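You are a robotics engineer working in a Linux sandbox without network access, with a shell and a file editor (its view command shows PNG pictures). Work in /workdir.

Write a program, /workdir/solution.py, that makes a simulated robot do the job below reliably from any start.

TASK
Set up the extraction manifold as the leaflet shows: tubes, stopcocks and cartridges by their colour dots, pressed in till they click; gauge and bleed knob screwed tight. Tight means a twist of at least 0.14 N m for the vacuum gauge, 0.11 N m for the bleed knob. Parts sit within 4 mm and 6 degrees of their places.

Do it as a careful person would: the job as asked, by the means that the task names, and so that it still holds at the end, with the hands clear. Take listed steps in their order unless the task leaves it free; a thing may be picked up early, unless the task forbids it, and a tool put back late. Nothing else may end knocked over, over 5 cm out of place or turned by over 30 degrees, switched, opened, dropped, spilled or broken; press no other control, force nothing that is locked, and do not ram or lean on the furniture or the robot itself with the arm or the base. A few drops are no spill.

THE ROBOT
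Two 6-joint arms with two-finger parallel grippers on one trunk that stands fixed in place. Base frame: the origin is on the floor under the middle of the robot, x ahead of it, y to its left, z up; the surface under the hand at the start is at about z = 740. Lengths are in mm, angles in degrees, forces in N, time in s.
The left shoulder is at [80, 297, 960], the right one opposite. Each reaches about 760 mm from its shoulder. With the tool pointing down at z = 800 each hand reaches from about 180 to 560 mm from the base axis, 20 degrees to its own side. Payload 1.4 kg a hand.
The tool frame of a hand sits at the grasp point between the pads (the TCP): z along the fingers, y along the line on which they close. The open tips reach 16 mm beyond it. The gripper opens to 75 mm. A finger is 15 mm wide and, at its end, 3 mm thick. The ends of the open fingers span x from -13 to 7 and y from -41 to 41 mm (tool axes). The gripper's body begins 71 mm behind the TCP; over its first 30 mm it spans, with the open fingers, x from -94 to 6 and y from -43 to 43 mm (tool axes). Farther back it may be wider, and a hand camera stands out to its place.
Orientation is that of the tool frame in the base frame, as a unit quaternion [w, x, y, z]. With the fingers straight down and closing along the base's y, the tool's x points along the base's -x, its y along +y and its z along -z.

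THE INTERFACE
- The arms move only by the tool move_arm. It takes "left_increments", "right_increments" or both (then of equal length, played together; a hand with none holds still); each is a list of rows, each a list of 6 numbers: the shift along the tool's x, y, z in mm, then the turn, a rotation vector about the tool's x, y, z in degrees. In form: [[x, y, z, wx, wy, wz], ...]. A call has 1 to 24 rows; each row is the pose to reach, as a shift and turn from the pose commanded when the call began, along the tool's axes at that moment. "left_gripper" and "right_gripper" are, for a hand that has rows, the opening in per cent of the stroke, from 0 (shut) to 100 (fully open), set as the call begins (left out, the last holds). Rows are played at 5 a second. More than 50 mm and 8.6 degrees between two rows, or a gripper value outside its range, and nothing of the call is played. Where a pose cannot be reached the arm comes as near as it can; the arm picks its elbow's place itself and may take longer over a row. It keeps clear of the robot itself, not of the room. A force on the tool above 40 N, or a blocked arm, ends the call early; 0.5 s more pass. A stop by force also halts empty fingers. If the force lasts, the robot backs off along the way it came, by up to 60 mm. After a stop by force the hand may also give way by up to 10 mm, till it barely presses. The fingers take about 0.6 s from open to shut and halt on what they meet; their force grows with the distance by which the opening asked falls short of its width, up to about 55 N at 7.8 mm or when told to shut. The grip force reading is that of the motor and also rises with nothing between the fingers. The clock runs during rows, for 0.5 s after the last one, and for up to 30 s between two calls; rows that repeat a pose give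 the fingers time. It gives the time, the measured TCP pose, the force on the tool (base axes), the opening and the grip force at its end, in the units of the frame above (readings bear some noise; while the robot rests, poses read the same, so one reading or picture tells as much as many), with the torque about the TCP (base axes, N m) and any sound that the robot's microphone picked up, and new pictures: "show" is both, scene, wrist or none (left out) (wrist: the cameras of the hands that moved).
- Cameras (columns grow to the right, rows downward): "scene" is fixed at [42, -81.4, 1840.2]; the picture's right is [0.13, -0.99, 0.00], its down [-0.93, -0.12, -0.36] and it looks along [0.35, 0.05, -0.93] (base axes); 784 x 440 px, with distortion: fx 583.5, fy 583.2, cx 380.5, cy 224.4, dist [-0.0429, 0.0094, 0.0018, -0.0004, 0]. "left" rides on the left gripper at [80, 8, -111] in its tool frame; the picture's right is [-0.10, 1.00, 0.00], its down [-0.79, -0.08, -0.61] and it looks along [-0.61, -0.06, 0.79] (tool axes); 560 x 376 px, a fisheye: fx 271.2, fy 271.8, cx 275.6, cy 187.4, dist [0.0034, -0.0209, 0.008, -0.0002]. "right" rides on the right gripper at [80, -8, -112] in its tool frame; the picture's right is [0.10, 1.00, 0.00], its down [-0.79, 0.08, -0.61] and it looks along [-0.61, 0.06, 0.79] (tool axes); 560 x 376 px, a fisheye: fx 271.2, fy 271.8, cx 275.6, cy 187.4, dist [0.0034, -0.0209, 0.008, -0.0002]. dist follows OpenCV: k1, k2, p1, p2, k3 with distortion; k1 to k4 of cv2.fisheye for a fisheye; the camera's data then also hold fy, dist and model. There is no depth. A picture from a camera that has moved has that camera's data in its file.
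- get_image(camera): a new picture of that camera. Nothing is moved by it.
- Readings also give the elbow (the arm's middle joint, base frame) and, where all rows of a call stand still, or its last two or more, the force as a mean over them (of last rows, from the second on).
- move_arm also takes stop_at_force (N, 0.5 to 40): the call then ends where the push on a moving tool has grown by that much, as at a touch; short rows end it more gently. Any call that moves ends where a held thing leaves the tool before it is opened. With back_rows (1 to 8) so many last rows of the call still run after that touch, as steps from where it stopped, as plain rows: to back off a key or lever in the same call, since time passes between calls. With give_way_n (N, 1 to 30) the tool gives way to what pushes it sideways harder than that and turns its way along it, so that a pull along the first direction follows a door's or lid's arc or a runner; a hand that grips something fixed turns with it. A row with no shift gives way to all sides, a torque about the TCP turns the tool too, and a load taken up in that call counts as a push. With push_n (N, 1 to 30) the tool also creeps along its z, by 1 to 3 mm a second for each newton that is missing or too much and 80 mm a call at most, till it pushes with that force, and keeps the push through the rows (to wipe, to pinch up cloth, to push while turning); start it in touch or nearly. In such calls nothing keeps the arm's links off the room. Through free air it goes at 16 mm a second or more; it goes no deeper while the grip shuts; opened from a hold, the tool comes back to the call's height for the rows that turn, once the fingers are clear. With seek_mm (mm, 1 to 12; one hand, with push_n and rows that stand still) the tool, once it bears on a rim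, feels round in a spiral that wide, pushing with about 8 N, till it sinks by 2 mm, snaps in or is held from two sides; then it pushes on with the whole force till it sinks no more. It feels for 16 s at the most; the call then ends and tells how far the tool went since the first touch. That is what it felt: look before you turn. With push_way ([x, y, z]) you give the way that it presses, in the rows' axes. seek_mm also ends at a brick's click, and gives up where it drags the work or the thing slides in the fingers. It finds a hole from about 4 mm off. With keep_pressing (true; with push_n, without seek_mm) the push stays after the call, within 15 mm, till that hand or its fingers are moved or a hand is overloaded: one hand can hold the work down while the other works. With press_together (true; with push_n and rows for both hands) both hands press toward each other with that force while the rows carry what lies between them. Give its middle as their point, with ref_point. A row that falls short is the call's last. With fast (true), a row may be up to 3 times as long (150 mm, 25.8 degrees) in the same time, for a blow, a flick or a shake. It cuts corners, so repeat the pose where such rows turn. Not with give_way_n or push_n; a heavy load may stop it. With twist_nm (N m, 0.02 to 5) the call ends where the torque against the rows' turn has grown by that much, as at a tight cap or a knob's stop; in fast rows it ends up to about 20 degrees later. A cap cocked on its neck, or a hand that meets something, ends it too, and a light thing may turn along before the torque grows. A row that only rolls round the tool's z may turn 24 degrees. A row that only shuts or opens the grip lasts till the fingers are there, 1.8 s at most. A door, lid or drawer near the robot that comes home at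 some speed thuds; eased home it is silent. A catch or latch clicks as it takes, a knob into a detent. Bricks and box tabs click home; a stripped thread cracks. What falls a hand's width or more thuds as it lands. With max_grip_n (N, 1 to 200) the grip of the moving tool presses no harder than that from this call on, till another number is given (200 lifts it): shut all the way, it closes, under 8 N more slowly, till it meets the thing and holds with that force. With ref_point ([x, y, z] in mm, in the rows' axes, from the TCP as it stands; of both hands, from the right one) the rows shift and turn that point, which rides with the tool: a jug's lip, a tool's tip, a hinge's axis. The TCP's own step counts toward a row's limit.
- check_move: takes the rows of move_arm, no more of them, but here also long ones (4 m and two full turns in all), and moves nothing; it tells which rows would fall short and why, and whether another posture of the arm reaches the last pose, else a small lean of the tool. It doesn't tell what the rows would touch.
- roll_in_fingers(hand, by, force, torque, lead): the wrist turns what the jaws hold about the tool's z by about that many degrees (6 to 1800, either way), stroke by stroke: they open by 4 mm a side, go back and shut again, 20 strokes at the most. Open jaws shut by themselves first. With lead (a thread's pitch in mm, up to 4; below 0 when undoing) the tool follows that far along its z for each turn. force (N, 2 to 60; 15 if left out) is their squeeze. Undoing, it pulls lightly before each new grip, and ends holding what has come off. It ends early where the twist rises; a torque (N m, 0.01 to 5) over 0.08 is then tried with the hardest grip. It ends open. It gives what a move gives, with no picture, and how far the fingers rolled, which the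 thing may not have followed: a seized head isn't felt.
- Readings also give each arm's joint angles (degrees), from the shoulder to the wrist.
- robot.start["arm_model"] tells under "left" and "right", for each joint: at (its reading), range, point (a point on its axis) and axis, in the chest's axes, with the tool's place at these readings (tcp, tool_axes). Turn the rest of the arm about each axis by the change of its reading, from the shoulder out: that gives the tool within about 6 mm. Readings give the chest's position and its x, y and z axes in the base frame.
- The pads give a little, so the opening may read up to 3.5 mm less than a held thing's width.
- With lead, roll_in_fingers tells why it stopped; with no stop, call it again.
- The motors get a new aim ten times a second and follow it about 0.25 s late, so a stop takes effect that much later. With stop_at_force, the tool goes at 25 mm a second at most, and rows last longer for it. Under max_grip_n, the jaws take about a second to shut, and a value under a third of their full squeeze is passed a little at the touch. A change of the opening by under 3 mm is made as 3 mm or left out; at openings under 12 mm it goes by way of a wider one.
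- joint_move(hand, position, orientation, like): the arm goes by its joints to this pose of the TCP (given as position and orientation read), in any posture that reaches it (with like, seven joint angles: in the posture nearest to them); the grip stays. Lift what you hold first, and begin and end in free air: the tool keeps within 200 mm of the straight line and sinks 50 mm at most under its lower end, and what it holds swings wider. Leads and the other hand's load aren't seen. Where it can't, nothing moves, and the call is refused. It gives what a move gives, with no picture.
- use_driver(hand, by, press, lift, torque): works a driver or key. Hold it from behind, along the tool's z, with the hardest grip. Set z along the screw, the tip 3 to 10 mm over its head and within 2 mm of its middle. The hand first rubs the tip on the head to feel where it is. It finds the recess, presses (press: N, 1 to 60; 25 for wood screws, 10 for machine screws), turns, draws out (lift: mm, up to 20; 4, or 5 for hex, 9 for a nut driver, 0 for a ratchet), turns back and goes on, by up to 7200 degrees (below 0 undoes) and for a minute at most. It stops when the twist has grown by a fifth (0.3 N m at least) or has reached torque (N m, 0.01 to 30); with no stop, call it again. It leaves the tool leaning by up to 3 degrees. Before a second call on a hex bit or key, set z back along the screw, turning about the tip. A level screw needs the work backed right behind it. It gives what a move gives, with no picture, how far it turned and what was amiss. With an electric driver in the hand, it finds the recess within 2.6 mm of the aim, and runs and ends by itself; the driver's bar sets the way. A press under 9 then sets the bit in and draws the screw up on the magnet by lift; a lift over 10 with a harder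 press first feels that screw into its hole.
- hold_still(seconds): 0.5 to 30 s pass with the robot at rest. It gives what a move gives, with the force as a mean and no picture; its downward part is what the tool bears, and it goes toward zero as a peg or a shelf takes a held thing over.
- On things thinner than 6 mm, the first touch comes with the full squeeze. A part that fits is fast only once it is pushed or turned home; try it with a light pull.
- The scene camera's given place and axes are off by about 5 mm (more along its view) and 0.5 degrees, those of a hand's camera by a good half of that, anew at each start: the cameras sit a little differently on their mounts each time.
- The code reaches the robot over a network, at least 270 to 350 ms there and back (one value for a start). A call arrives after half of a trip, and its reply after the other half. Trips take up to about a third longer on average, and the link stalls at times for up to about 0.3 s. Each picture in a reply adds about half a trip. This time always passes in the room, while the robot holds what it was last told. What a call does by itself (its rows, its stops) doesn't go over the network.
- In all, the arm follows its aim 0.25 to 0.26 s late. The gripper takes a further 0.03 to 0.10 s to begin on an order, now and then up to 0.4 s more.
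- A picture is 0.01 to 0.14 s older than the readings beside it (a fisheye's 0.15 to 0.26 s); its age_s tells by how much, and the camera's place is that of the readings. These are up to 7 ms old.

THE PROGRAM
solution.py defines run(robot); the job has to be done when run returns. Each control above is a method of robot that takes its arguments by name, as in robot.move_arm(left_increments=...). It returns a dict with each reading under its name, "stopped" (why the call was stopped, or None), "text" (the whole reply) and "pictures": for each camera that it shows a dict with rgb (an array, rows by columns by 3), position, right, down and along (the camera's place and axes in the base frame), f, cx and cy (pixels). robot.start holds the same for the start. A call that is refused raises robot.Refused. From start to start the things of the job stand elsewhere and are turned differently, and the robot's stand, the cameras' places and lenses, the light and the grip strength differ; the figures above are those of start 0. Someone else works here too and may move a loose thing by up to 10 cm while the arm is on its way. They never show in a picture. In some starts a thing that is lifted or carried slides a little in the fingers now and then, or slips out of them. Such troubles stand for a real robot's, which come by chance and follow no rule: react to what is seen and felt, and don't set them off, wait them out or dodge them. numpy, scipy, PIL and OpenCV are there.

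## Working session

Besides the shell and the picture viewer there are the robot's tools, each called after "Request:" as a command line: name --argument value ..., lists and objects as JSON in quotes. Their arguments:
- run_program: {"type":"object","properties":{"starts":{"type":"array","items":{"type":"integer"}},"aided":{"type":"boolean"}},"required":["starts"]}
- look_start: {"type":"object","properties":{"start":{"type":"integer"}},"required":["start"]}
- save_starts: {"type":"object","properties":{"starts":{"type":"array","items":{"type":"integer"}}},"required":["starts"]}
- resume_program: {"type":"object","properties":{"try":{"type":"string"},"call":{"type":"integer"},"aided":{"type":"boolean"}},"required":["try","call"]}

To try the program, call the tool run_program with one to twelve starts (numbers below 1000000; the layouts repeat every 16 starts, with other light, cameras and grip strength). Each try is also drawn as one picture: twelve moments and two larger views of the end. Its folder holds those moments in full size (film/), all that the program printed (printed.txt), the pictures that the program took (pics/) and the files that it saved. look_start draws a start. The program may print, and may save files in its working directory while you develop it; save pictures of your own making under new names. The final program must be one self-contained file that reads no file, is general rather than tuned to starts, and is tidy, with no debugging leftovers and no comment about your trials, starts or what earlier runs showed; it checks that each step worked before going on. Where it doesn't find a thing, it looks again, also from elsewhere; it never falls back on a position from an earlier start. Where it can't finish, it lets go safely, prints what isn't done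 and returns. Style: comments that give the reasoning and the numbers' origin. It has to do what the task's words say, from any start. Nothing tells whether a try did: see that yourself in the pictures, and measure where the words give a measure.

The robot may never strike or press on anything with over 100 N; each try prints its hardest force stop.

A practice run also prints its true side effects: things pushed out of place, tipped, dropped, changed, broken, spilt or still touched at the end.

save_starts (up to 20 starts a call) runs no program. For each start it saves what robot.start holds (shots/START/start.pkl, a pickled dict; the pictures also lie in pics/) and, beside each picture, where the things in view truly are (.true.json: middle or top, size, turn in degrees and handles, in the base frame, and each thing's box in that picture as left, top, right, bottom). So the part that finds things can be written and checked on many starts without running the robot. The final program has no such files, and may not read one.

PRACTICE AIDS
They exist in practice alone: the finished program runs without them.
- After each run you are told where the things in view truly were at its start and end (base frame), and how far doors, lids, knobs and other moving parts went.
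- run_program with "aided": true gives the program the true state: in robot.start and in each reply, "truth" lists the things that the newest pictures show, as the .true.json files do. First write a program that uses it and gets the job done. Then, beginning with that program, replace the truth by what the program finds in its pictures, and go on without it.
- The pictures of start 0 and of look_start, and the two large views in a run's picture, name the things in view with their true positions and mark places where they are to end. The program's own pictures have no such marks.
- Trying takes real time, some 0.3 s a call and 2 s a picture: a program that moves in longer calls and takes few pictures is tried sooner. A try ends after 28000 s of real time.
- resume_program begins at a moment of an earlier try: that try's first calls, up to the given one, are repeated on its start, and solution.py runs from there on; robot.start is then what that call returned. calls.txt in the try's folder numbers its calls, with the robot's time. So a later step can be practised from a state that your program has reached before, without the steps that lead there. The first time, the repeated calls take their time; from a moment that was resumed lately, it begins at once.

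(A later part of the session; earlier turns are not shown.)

```bash
cd /workdir; wc -l src/*.py; cat src/h_scout.py
```

```text
   103 src/a_base.py
   149 src/b_shapes.py
   175 src/b_things.py
   320 src/c_vision.py
   146 src/d_arm.py
    77 src/e_world.py
   465 src/f_plan.py
   276 src/g_belief.py
   383 src/h_scout.py
   251 src/i_hands.py
   168 src/j_job.py
  2513 total


# ---------------------------------------------------------------- finding things

# The large things, and how well each tells the camera's pose.
LANDMARKS = {'tank': 1.0, 'tray': 1.0, 'rack': 1.0, 'lid': 1.2, 'stand': 0.3, 'leaflet': 0.2}
# The merit that a thing in good view reaches and that other things taken for it do not.
CONVINCING = dict(tank=110, tray=150, rack=105, lid=135, stand=68, leaflet=52,
                  gauge=34, knob=22, cartridge=18, tube=18, stopcock=20, plug=16)
# The survey: rings round the shoulder (radius, lean) and the first joint's angles on each. At 990
# the hand is over all but the leaflet, which stands beyond the outer ring.
TOUR = ((210, 0, (-45, 5, 55)), (310, 5, (45, 15, -15, -45)), (400, 22, (-25, 5, 35)))
PARKED = np.array([-50, *TUCKED])


class Sighting:
    """A place at which a view seems to show a thing."""

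    def __init__(self, thing, view, fit, start):
        self.view, self.fit, self.start = view, fit, start
        self.share, self.count = fit.last['share'], fit.last['count']
        # An edge that is found counts for it, one that is missing a little less against it.
        self.merit = self.count * (1.6 - 0.6 / self.share)
        self.pose = nudged(start, fit.change(1))
        self.middle = apply(self.pose, thing.edges[:, POINT].mean(0))
        eye = apply(inverse(self.pose), view.camera()[:3, 3])
        for surface, colour, merit, cost in COATS.get(thing.kind, ()):
            points = surface[facing(surface, eye), POINT]
            seen = apply(inverse(view.camera()) @ self.pose, points[~screened(points, eye, Solids(thing.solids(pose())))])
            pixels = fit.picture.project(seen[fit.picture.shows(seen)])
            if len(pixels) > 2:
                self.merit += (merit + cost) * fit.picture.is_colour(pixels, colour or thing.colour).mean() - cost
        # Small things roll off large ones, whose dots and parts are what is most often mistaken for them.
        if thing.kind in RESTS and Solids(thing.solids(start)).low[:, 2].min() > BENCH + 12:
            self.merit -= CONVINCING[thing.kind] / 3
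        # Between two poses of one thing, missing edges weigh more; and one askew has more freedom to fit.
        self.rank = self.merit * self.share ** 2 * (1 if thing.rests(start) else 0.75)
        # Many sightings are kept, and a prepared picture takes 10 MB.
        del fit.picture


class Scout:
    """Moves the arms through free air and keeps the world up to date from their pictures."""

    def __init__(self, robot):
        self.world = World()
        self.belief = Belief(self.world)
        self.arms = {hand: Arm(robot, hand, self.belief) for hand in HANDS}
        self.asides = itertools.cycle((0, -14, 8))

    def offer(self, fit, edges, at, spread, screens, least):
        origin = pose(at[:3, 3])
        return fit.add(moved(inverse(origin) @ at, edges), origin, spread, screens=screens, least=least)

    def match(self, view, focus=()):
        """Fit the known things to a view and learn from it. Gives the fit and the things seen."""
        world, belief, hand = self.world, self.belief, view.arm.hand
        belief.arrive(hand, view.joints)
        picture, tool, camera = view.picture(), view.tool(), inverse(view.camera())
        fit = Fit(picture, tool, view.arm.mount, 1.3 * belief.spread(hand, view.joints))
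        screens = world.screens(more=view.load.solids(tool @ view.hold, False) if view.load else ())
        shown = {}
        for thing in world.placed():
            points = apply(camera @ thing.pose, thing.edges[:, POINT])
            if thing.seat is None and (thing in focus or thing.kind not in RESTS):
                shown[thing] = (picture.shows(points) & (np.linalg.norm(points, axis=1) < 600)).mean()
        seen = {}
        # Large things in full view come first: they are hard to mistake, and narrow the search.
        for thing in sorted(shown, key=lambda t: -shown[t] * LANDMARKS.get(t.kind, 0)):
            if shown[thing] > 0.2 or thing in focus and thing.done:
                belief.loosen(thing, np.array([0.2, 0.2, 0, 0, 0, 0.1]) * (thing is not world.tank))
                spread = 1.3 * belief.spread(thing) + (0.4, 0.4, 0.2, 0.1, 0.1, 0.3)
                # The gauge's steel mirrors the bench, so half of its outline may not show. What sits in the tank cannot be far.
                least = 0.43 if thing is world.gauge else 0.5 if thing.done else 0.58
                number = self.offer(fit, world.edges(thing, focus), thing.pose, spread, screens, least)
                if number:
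                    seen[thing], thing.missed = number, 0
                elif thing.kind in LANDMARKS and fit.last['share'] < 0.4 and fit.last['shown'] > 0.7 * CONVINCING[thing.kind]:
                    thing.missed += 1
        if seen:
            belief.learn(hand, view.joints, fit, seen)
        if view.load:
            view.arm.doubts = 0 if self.match_load(view, picture) else view.arm.doubts + 1
        return fit, seen

    def match_load(self, view, picture):
        """See how a thing lies in the hand: between flat pads it can slide, swing about the closing line and roll.

        A large slide is only believed if it explains the picture clearly better than a small one.
        """
        arm, thing, grasp, best, least = view.arm, view.load, view.arm.grasp, None, 0
        # Anything may lie behind a held thing, so its pale parts can as well be the darker side of an edge.
        edges, roll = thing.edges.copy(), 4 if thing.kind == 'stopcock' else 0.7
        edges[edges[:, TINT].min(1) > 0, EITHER] = 1
        # A thing that was gripped askew may or may not have squared itself to the pads.
        askew, square = 1 + 35 * abs(grasp[1, 2]), heading(grasp[[2, 0], 2])
        guesses = [(8 * EZ, 0, (1.2, 0.5, 0.7, askew, 2.5, roll), 0.4), (8 * EZ, 0, (4, 0.5, 4, askew, 8, roll), 0.52)]
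        # A cartridge is mostly pinched by its thin flange, about which it can swing far.
        if thing.kind == 'cartridge':
            guesses += [(apply(grasp, 73 * EZ), swing, (2, 0.5, 2, askew + 1, 5, roll), 0.6) for swing in (-12, 12, -24, 24, -36)]
        for pivot, swing, spread, share in guesses:
            fit, pads, local = Fit(picture, view.tool(), arm.mount, [0] * 6), spun(1, square + swing, pivot), inverse(spun(1, square, pivot)) @ grasp
            screens = self.world.screens(more=thing.solids(view.tool() @ pads @ local, False))
            if fit.add(moved(local, edges), pads, spread, True, screens, share, view.gap) and fit.last['count'] > least:
                best, arm.hold = fit, fit.pose(1) @ local
                arm.grasp = arm.hold if least else grasp
            least = max(least, fit.last['count']) if least else 1.25 * fit.last['count'] + 4
        return best

    def sight(self, view, thing, start):
        """Match a thing near a pose in one view. Gives a sighting, or None."""
        world, fit = self.world, Fit(view.picture(), view.tool(), view.arm.mount, [0.1] * 3 + [0.01] * 3)
        # What the camera's pose may be off by shows as a thing that floats or leans.
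        doubt = self.belief.spread(view.arm.hand, view.joints) + 3 * (not thing.rests(start))
        spread = [4, 4, 2 + doubt[:3].max(), *[0.5 + doubt[3:].max()] * 2, 8 if thing.kind in RESTS else 2.5]
        screens = world.screens([thing] + world.riders(thing), thing.solids(start, False))
        return self.offer(fit, world.edges(thing), start, spread, screens, 0.38) and Sighting(thing, view, fit, start)

    def judge(self, views, thing, starts):
        """For each of these poses: how well all the views bear it out, and their sightings, the best first."""
        table = [[self.sight(view, thing, start) for start in starts] for view in views]
        rows = [list(filter(None, row)) for row in zip(*table)]
        return [(sum(s.rank for s in row), sorted(row, key=lambda s: -s.rank)) for row in rows]

    def scan(self, view, thing, area=AREA):
        """Search a view for a thing. Gives sightings, the best first."""
        world, picture, camera = self.world, view.picture(), view.camera()
        others = [s for t in world.placed([thing] + world.riders(thing)) for s in t.solids(clear=t is not world.tank)]
        taken, edges, ground, starts = Solids(others), world.edges(thing), world.ground(area, thing), []
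        dotted = thing in (world.rack, world.lid)
        rare = ON_END.get(thing.kind, []) + PROPPED.get(thing.kind, []) if thing.astray else []
        for rest in RESTS.get(thing.kind, [pose()]) + rare:
            if thing.kind in RESTS:
                headings = [0] if thing.kind in SPINNING and abs(rest[2, 2]) > 0.99 else range(0, 360, 9)
            else:
                headings = range(-135, -45, 2) if thing is world.leaflet else range(0, 360, 4)
            # The gauge shows either its dial or its stem, so each gets candidates of its own.
            for marks in zip(thing.marks()) if thing is world.gauge else [thing.marks()[::1 + dotted]]:
                starts += candidates(picture, camera, edges, marks, rest, ground, taken, headings)
        if dotted and thing.astray:
            starts += candidates_askew(picture, camera, edges, thing.marks())
        sightings = list(filter(None, (self.sight(view, thing, start) for start in starts)))
        # Two things cannot be in one place.
        if thing.kind in VALVE_HOLES and sightings:
            points = skin(others)[:, :3]
            sightings = [s for s in sightings if Solids(thing.solids(s.pose)).distance(points, 0).min() > -6]
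        return sorted(sightings, key=lambda sighting: -sighting.rank)

    def accept(self, thing, sighting):
        view, flat = sighting.view, thing.rests(sighting.start)
        self.world.put(thing, sighting.start)
        thing.seat, thing.astray = None, False
        self.belief.loosen(thing, (40, 40, 0.3, 0.1, 0.1, 10) if flat else (40, 40, 10, 5, 5, 10), kept=0)
        self.belief.arrive(view.arm.hand, view.joints)
        self.belief.learn(view.arm.hand, view.joints, sighting.fit, {thing: 1})
        thing.depth = 0.0 if flat else self.world.sunk(thing)

    def settle(self, thing, site, spin):
        """Note that a thing now stands at a site. The rack and the lid have play in the tank, so they stay their own."""
        self.world.put(thing, raised(site.place(), -site.slide) @ spin)
        thing.seat, thing.depth, thing.astray = None if thing.kind in LANDMARKS else site.seat, site.depth + site.slide, False
        self.belief.loosen(thing, (1.2, 1.2, 1, 0.1, 0.1, 0.4) if site.seat else (3, 3, 0.3, 0.1, 0.1, 3), kept=0)

    def travel(self, arm, end, opening=None):
        """Move an arm to a posture or a pose, after the other one has got out of the way."""
        for other in self.arms.values():
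            if other is not arm and np.abs(other.joints - PARKED).max() > 10 and end is not PARKED:
                self.travel(other, PARKED)
        end = posture(arm.hand, end) if end.ndim == 2 else end
        opening = None if arm.load else opening
        load = (skin(arm.load.solids(arm.hold)), harm_of_a_fall(self.world, arm.load, arm.hold)) if arm.load else ()
        way = find_way(arm.hand, posture(arm.hand, arm.place()), end, arm.gap, self.world.obstacles(), opening, *load)
        arm.refuge = 0.0
        for k, joints in enumerate(way[1:], 2):
            arm.swing(joints, opening=opening if k == len(way) else None)
        arm.refuge = arm.place()[2, 3]

    def tour(self, move):
        """Pictures of the whole bench from both hands; each tour takes them from other places than the last."""
        views, aside = [], next(self.asides)
        for arm in (self.arms['right'], self.arms['left']):
            for radius, lean, swings in TOUR:
                for swing in swings:
                    joints = posture(arm.hand, tool_pose(shoulder(arm.hand) + (radius, 0, 30), 0, lean))
                    move(arm, np.r_[swing + aside, joints[1:]], opening=STROKE)
                    views.append(arm.view())
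            move(arm, PARKED)
        return views

    def look_at(self, point, skip=0):
        """Point a hand at a spot from close by; `skip` passes over the views that were best."""
        options, solids, screens = [], self.world.obstacles(more=self.world.fallen()), self.world.screens()
        glass = Solids(self.world.tank.solids() if self.world.tank.pose is not None else [])
        for hand, aside, lean, distance in itertools.product(HANDS, range(-90, 91, 30), (0, 20, 40), (100, 150, 220)):
            T = tool_pose(point, heading(point - shoulder(hand)) + aside, lean) @ pose((0, 0, -distance))
            joints, eye = posture(hand, T), apply(T, self.arms[hand].mount[:3, 3])
            if leeway(joints).min() > 5 and clearance(hand, joints, STROKE, solids) > 20:
                hidden = [screened(point[None], eye, some, 0, 25)[0] for some in (screens, glass)]
                options.append((strain(joints) + distance / 25 + abs(lean - 25) / 15 + 20 * hidden[0] + 3 * hidden[1], hand, T, eye))
        chosen = []
        for _, hand, T, eye in sorted(options, key=lambda option: option[0]):
            if all(angle_between(eye - point, other - point) > 18 for _, _, other in chosen):
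                chosen.append((hand, T, eye))
        if len(chosen) <= skip:
            raise Trouble('no hand can look there')
        hand, T, _ = chosen[skip]
        self.travel(self.arms[hand], T, STROKE)
        return self.arms[hand].view()

    def inspect(self, thing, point, radius):
        """Look for a thing round a spot from close by, and take it into the world if it is there.

        From one side a small thing can look the same in two poses, so unless one pose stands out,
        there are more views and each pose is judged by all of them.
        """
        area = [(max(middle - radius, low), min(middle + radius, high)) for middle, (low, high) in zip(point, AREA)]
        point = np.array([*point[:2], BENCH + (20 if thing.kind in RESTS else 80)])
        views, starts, need = [], [], CONVINCING[thing.kind]
        for skip in range(4 if thing.astray else 3):
            try:
                views.append(self.look_at(point, skip))
            except Trouble:
                continue
            self.match(views[-1])
            starts += [sighting.start for sighting in self.scan(views[-1], thing, area)[:6]]
            verdicts = self.judge(views, thing, starts)
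            rank, row = max(verdicts, key=lambda verdict: verdict[0], default=(0, []))
            merit = sum(sorted(s.merit for s in row)[-2:])
            if merit > need / 2:
                best, point = row[0], row[0].middle
                plain = best.share > 0.78 and all(other < 0.6 * rank or max(apart(rival[0].pose, best.pose)) < 20
                                                  for other, rival in verdicts if rival)
                if merit > (1 if plain else 1.4) * need and (plain or len(views) > 1):
                    self.accept(thing, best)
                    for view in views:
                        self.match(view, [thing])
                    return True
            elif skip and not thing.astray:
                break
        return False

    def search(self, thing, views):
        """Look for a thing in the views of a tour: whatever looks like it gets a closer look."""
        doubtful, tried = [], []

        def holds(sighting):
            if any(np.linalg.norm(sighting.middle - other) < 25 for other in tried):
                return False
            tried.append(sighting.middle)
            return self.inspect(thing, sighting.middle, 50 if thing.kind in RESTS else 170)

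        def support(sighting):
            return sum(s.merit ** 2 for s in doubtful if np.linalg.norm(s.middle - sighting.middle) < 12)

        for view in views:
            for sighting in self.scan(view, thing)[:2]:
                if sighting.merit >= 0.8 * CONVINCING[thing.kind] and sighting.share > 0.75 and holds(sighting):
                    return True
                doubtful.append(sighting)
        return any(len(tried) < 8 and holds(sighting) for sighting in sorted(doubtful, key=support, reverse=True))

    def find(self, thing, views=()):
        """Find a thing in the views that there are, or else in those of a new tour."""
        if not self.search(thing, views):
            views = self.tour(self.travel)
            for view in views:
                self.match(view)
            if not self.search(thing, views):
                raise Impasse(f'the {thing.name} is not to be seen')

    def confirm(self, arm, thing):
        """Check from the hand's picture that a thing, or the one that it stands in, has not been moved."""
        loose = thing if thing.seat is None else thing.seat
        seen = self.match(arm.view(), [thing])[1]
        if not (loose in seen or loose.depth or loose.vouched):
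            before, loose.astray = loose.pose, True
            self.relocate(loose)
            # Found at the same place, it is only hard to see from here.
            loose.vouched = apart(before, loose.pose)[0] < 6
            raise Trouble(f'the {loose.name} was not seen where it had been')

    def stands_in(self, site):
        """Whether a picture shows the site's thing standing there; if so it is noted, turned as it is seen."""
        thing = site.thing
        top = site.own.high.max(0) * EZ + site.at[:3, 3] * (1, 1, 0)
        view = self.look_at(top)
        screens = self.world.screens(more=thing.solids(site.place(), False))
        edges = thing.edges[np.hypot(*thing.edges[:, :2].T) < 8] if thing.kind == 'stopcock' else thing.edges
        if not self.offer(self.match(view)[0], edges, site.place(), (1, 1, 2, 2, 2, 2), screens, 0.6):
            return False
        angle = self.lever_angle(site, [view, self.look_at(top, 1)]) if thing.kind == 'stopcock' else 0
        self.settle(thing, site, spun(2, angle))
        return True

    def lever_angle(self, site, views):
        """How far a stopcock is turned in its site, as these views bear it out best."""
        starts = site.place() @ spun(2, np.arange(0, 360, 10))
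        ranks = np.array([rank for rank, _ in self.judge(views, site.thing, starts)])
        return heading((np.exp(ranks / 2) - 1) @ spokes(len(starts)))

    def relocate(self, thing, sites=()):
        """Find a thing again: in a hole that it may have dropped into, near its last place, or anywhere."""
        middle = apply(thing.pose, thing.edges[:, POINT].mean(0))
        for arm in self.arms.values():
            arm.withdraw()
        holes = [site for site in [*sites, *free_holes(self.world, thing)]
                 if site.seat and not site.slide and np.hypot(*(thing.pose - site.at)[:2, 3]) < 17]
        if holes and self.stands_in(holes[0]):
            return
        if not self.inspect(thing, middle, 140 if thing.kind in RESTS else 250):
            self.find(thing)

    def catch_up(self):
        """Find large things again that two pictures in a row should have shown: someone may have moved them."""
        for thing in self.world.placed():
            if thing.missed > 1 and not thing.depth and thing is not self.world.leaflet:
                self.inspect(thing, thing.pose[:3, 3], 250)
                # If it is only hard to see, this is not to happen after every other picture.
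                thing.missed = -6

    def read_tray(self, views):
        """Tell by their bands' colours which parts stand in which holes of the tray."""
        world = self.world
        holes = [(kind, world.tray.pose @ pose((x, y, z))) for kind, (y, z, _) in TRAY_ROWS.items() for x in TRAY_X]
        screens = world.screens(more=[s for kind, T in holes for s in Thing(kind).solids(T)])
        votes, counts = np.zeros((len(holes), len(COLOURS))), np.full(len(holes), 1e-6)
        for view in views:
            picture, camera = view.picture(), view.camera()
            for k, (kind, T) in enumerate(holes):
                radius, low, high = BANDS[kind]
                toward = heading(camera[:3, 3] - T[:3, 3])
                band = np.array([T[:3, 3] + turn(2, toward + side) @ (radius, 0, z)
                                 for side in (-35, 0, 35) for z in np.linspace(low + 2, high - 2, 4)])
                seen = apply(inverse(camera), band[~screened(band, camera[:3, 3], screens)])
                seen = seen[picture.shows(seen) & (np.linalg.norm(seen, axis=1) < 450)]
                votes[k] += [picture.is_colour(picture.project(seen), colour).sum() for colour in COLOURS]
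                counts[k] += len(seen)
        shares = votes / counts[:, None]
        for row, kind in enumerate(TRAY_ROWS):
            table = shares[6 * row:6 * row + 6].T
            for part, colour, hole in zip(world.parts[kind], *linear_sum_assignment(-table)):
                part.paint(COLOURS[colour])
                if table[colour, hole] > 0.3:
                    part.pose, part.seat = holes[6 * row + hole][1], world.tray
        world.plug.pose, world.plug.seat = holes[12 + shares[12:].max(1).argmin()][1], world.tray
        for part in world.riders(world.tray):
            part.depth = TRAY_TOP - (part.pose - world.tray.pose)[2, 3]
        world.stocked = True

    def find_leaflet(self, views):
        """In one view any long pale edge can pass for the leaflet's, so all views vote."""
        leaflet = self.world.leaflet
        sightings = sorted((s for view in views for s in self.scan(view, leaflet)[:2]), key=lambda s: -s.merit)
        if sightings:
            verdicts = self.judge(views, leaflet, [s.start for s in sightings[:12]])
            self.accept(leaflet, max(verdicts, key=lambda verdict: verdict[0])[1][0])

    def survey(self):
        world = self.world
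        self.arms['left'].swing(PARKED)
        views = self.tour(lambda arm, joints, **options: arm.swing(joints, **options))
        for arm in self.arms.values():
            arm.calibrate([view for view in views if view.arm is arm])
        large = [world.tank, world.tray, world.rack, world.lid, world.stand]
        for view in views:
            self.match(view)
            for thing in large:
                for sighting in self.scan(view, thing)[:1] if thing.pose is None else ():
                    if sighting.merit >= CONVINCING[thing.kind] and sighting.share > 0.8:
                        self.accept(thing, sighting)
        self.find_leaflet(views)
        for view in views:
            self.match(view)
        for thing in large:
            if thing.pose is None:
                self.find(thing, views)
        close = self.look_at(apply(world.tray.pose, (0, -10, 100)))
        self.match(close)
        self.read_tray(views + [close])
        for thing in world.things:
            if thing.pose is None:
                self.find(thing, views)
        world.mark_borders()
```

```bash
cd /workdir; cat src/j_job.py; cat dev/t124.py
```

```text
# ---------------------------------------------------------------- the job

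# Valve parts: how deep they drop before the thread takes, how deep they end, the pitch, and a
# grip that slips at about 0.35 N m. So the fingers act as a torque wrench, at twice what is asked.
THREADS = {'gauge': (4.5, 8.5, 1.25, 24), 'knob': (0, 6.5, 1.1, 26)}
# The twist that counts as tight, over what the joints' friction takes: 0.14 N m and three times the
# noise of a mean of two readings.
TIGHT = 0.195


class Job(Handler):
    """The steps of the leaflet."""

    def __init__(self, robot):
        super().__init__(robot)
        self.reasons = {}

    def fit(self, thing, seat, place, depth, slides=(0,)):
        def goals():
            there = thing.seat is seat and not thing.astray and apart(thing.pose, seat.pose @ pose(place))[0] < 10
            return [] if there else [Site(self.world, thing, seat, pose(place), depth, slide) for slide in slides]

        self.bring(thing, goals)

    def fit_valve(self, thing):
        depth = THREADS[thing.kind][0]
        self.fit(thing, self.world.tank, (*VALVE_HOLES[thing.kind], BLOCK_TOP - depth), depth)
        self.screw(thing)

    def screw(self, thing):
        """Turn a valve part clockwise, stroke by stroke, till the fingers slip on it."""
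        world, (first, last, pitch, squeeze) = self.world, THREADS[thing.kind]
        hole = pose((*VALVE_HOLES[thing.kind], BLOCK_TOP))
        hand, frame_, angle = best_stroke(Site(world, thing, world.tank, raised(hole, -last)))
        arm, width = self.arms[hand], ROUND_GRIPS[thing.kind][0]
        angles, opening = np.linspace(0, angle, int(angle / 7.5) + 2), width + 2 * SLACK
        site = Site(world, thing, world.tank, raised(hole, -thing.depth))
        thing.pose = site.at

        def at(angle_, depth):
            return world.tank.pose @ raised(hole, -min(depth, last)) @ spun(2, -angle_) @ frame_

        # The arm's error changes along the stroke, so its far end gets a picture too.
        self.travel(arm, at(angle, thing.depth - site.hover(frame_)), opening)
        self.match(arm.view())
        self.approach(arm, site, frame_, opening)
        twists, length = [0.0] * 3, round(360 * (last - first) / pitch)
        for turned in range(round(360 * (thing.depth - first) / pitch), length + 4 * 360, angle):
            # In the first turn the hand runs ahead of the thread, which presses the part into it.
            depth, lead = first + pitch * turned / 360, pitch / 360 + (turned < 360) / angle
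            arm.follow([at(a, depth + lead * a) for a in angles[1:]], 0.5, True, opening=0, max_grip_n=squeeze)
            twists.append(arm.torque[2])
            if abs(arm.gap - width) > PAD_GIVE:
                arm.relax()
                arm.grip(opening)
                world.mishaps.append(arm.place())
                thing.astray = turned < 360
                raise Trouble(f'the fingers slipped off the {thing.name}')
            arm.follow([at(a, depth + pitch * angle / 360) for a in angles[-2::-1]], 0, True, opening=opening)
            # No stroke more than needed: at about 0.5 N m the tank begins to turn on the bench.
            thing.done = np.mean(twists[-2:]) > np.clip(np.median(twists), 0, 0.08) + TIGHT
            if turned >= 360:
                thing.depth = last if thing.done else min(depth, last)
                thing.pose = world.tank.pose @ raised(hole, -thing.depth)
            if thing.done:
                arm.withdraw()
                self.belief.loosen(world.tank, (1.5, 1.5, 0, 0, 0, 1))
                self.confirm(arm, thing)
                return
            # Past the thread's length, a weak twist means that the fingers slip too soon.
            if turned > length + 180:
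                squeeze = min(1.1 * squeeze, 45)
        raise Impasse(f'the {thing.name} does not get tight')

    def fit_into_tank(self, thing, height):
        """The rack and the lid: a picture has to show them in place."""
        tank = self.world.tank
        self.fit(thing, tank, (0, 0, height), TANK_RIM - height)
        arm = min(self.arms.values(), key=lambda some: apart(some.place(), tank.pose)[0])
        for skip in range(3):
            if thing in self.match(self.look_at(apply(tank.pose, (0, 0, 140)), skip) if skip else arm.view())[1]:
                if max(apart(thing.pose, raised(tank.pose, height))) < 4:
                    thing.done = True
                    return
        raise Trouble(f'the {thing.name} does not sit right')

    def fit_tube(self, tube):
        """Where the tank's rim is in the hand's way, a tube slides the last bit down its hole."""
        self.fit(tube, self.world.rack, (PORTS[tube.colour], 0, 4), RACK_TOP - 4, (0, 12, 20, 30))
        tube.done = True

    def stand_up(self, part):
        """A lying part goes into the tray first, while the lid is not yet in the way."""
        with contextlib.suppress(Trouble):
            self.bring(part, lambda: [] if part.seat else free_holes(self.world, part))

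    def fit_on_lid(self, part):
        """Stopcocks and the plug go 7 mm into the lid, cartridges 8 mm into the stopcocks."""
        lid, x = self.world.lid, PORTS[part.colour or 'grey']
        height, depth = (LID_TOP + 20, 8) if part.kind == 'cartridge' else (LID_TOP - 7, 7)
        if part.kind == 'cartridge' and not any(t.kind == 'stopcock' and t.colour == part.colour for t in self.world.riders(lid)):
            raise Impasse(f'the {part.name} has no stopcock to go on')
        if part.seat is lid and not part.astray:
            self.press_again(part)
        else:
            self.fit(part, lid, (x, 0, height), depth)
        if not part.done:
            raise Trouble(f'the {part.name} was not heard to click')

    def press_again(self, part):
        """Press a part that stands in its socket, with the grip that suits that place best."""
        site = Site(self.world, part, part.seat, inverse(part.seat.pose) @ part.pose, part.depth)
        cost, hand, number = transfer(site, site)
        if np.isinf(cost):
            raise Impasse(f'no hand gets at the {part.name}')
        arm, frame_ = self.arms[hand], site.table.frame[number]
        self.seize(arm, site, number)
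        self.click_home(arm, site)
        self.release(arm, site, frame_ @ arm.hold)

    def attempt(self, step, things):
        """Do a step for each of the things; one that fails is tried again after the others."""
        for _ in range(3):
            for thing in things:
                if not thing.done:
                    try:
                        step(thing)
                    except Trouble as trouble:
                        self.reasons[thing] = trouble
        return all(thing.done for thing in things)

    def assemble(self):
        world = self.world
        # From the far port to the near one, so that nothing is carried over parts that stand already.
        tubes, cartridges, stopcocks = (sorted(world.parts[kind], key=lambda t: -PORTS[t.colour]) for kind in TRAY_ROWS)
        self.attempt(self.fit_valve, [world.gauge, world.knob])
        if self.attempt(lambda rack: self.fit_into_tank(rack, TANK_FLOOR), [world.rack]) and self.attempt(self.fit_tube, tubes):
            for cartridge in cartridges:
                self.stand_up(cartridge)
            if self.attempt(lambda lid: self.fit_into_tank(lid, LID_HEIGHT), [world.lid]):
                self.attempt(self.fit_on_lid, [world.plug] + stopcocks)
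                self.attempt(self.fit_on_lid, cartridges)

    def finish(self):
        """Empty hands, out of the way, and a word on what is left."""
        for arm in self.arms.values():
            with contextlib.suppress(Trouble):
                arm.withdraw()
                if arm.load:
                    self.set_down(arm)
                self.travel(arm, PARKED)
        world = self.world
        for thing in world.things:
            if not thing.done and thing not in (world.tank, world.tray, world.stand, world.leaflet):
                print(f'Not done: the {thing.name} ({self.reasons.get(thing, "an earlier step failed")}).')


def run(robot):
    job = Job(robot)
    try:
        job.survey()
        job.assemble()
    except Exception as trouble:
        # Whatever has gone wrong, the hands are still to be emptied and the rest is to be reported.
        print(f'Stopped: {trouble}.')
    job.finish()
# lever angle from single views of stopcocks in the tray (true angle 0)
from lk import *
import random; random.seed(1)
out=[]
for run in sys.argv[2:]:
    L=looks(run); j=ckpt(run,300); w=j.world; by={t.name:t for t in w.things}
    for n,r in L.items():
        if 'data' not in r or r['load'] or 'tray' not in r['things']: continue
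        for t in w.things: t.pose=None; t.holder=None; t.astray=False
        for name,(T,seat,d) in r['things'].items():
            if name in by: by[name].pose=T; by[name].seat=by.get(seat)
        v=FV(j,r)
        for t in w.parts['stopcock']:
            if t.pose is None or t.seat is not w.tray: continue
            eye=apply(inverse(t.pose),v.camera()[:3,3])-(0,0,30); d=np.linalg.norm(eye); c=apply(inverse(v.camera())@t.pose,[(0,0,30)])
            if d>300 or not v.picture().shows(c).all() or unit(c)[0,2]<.8: continue
            starts=t.pose@spun(2,np.arange(0,360,10)+3); V=j.judge([v],t,starts); ranks=np.array([x for x,_ in V])
            a=heading((np.exp(ranks/2)-1)@spokes(36))+3
            hs=np.array([(inverse(t.pose)@row[0].pose)[:3,0] if row else (0,0,0) for _,row in V]); b=heading((np.exp(ranks/2)-1)@hs)
            out.append((d,angle_between(eye,EZ),abs((heading(eye)+90+180)%360-180),a,b,ranks.max(),np.median(ranks)))
pickle.dump(out,open(sys.argv[1],'wb'))
```

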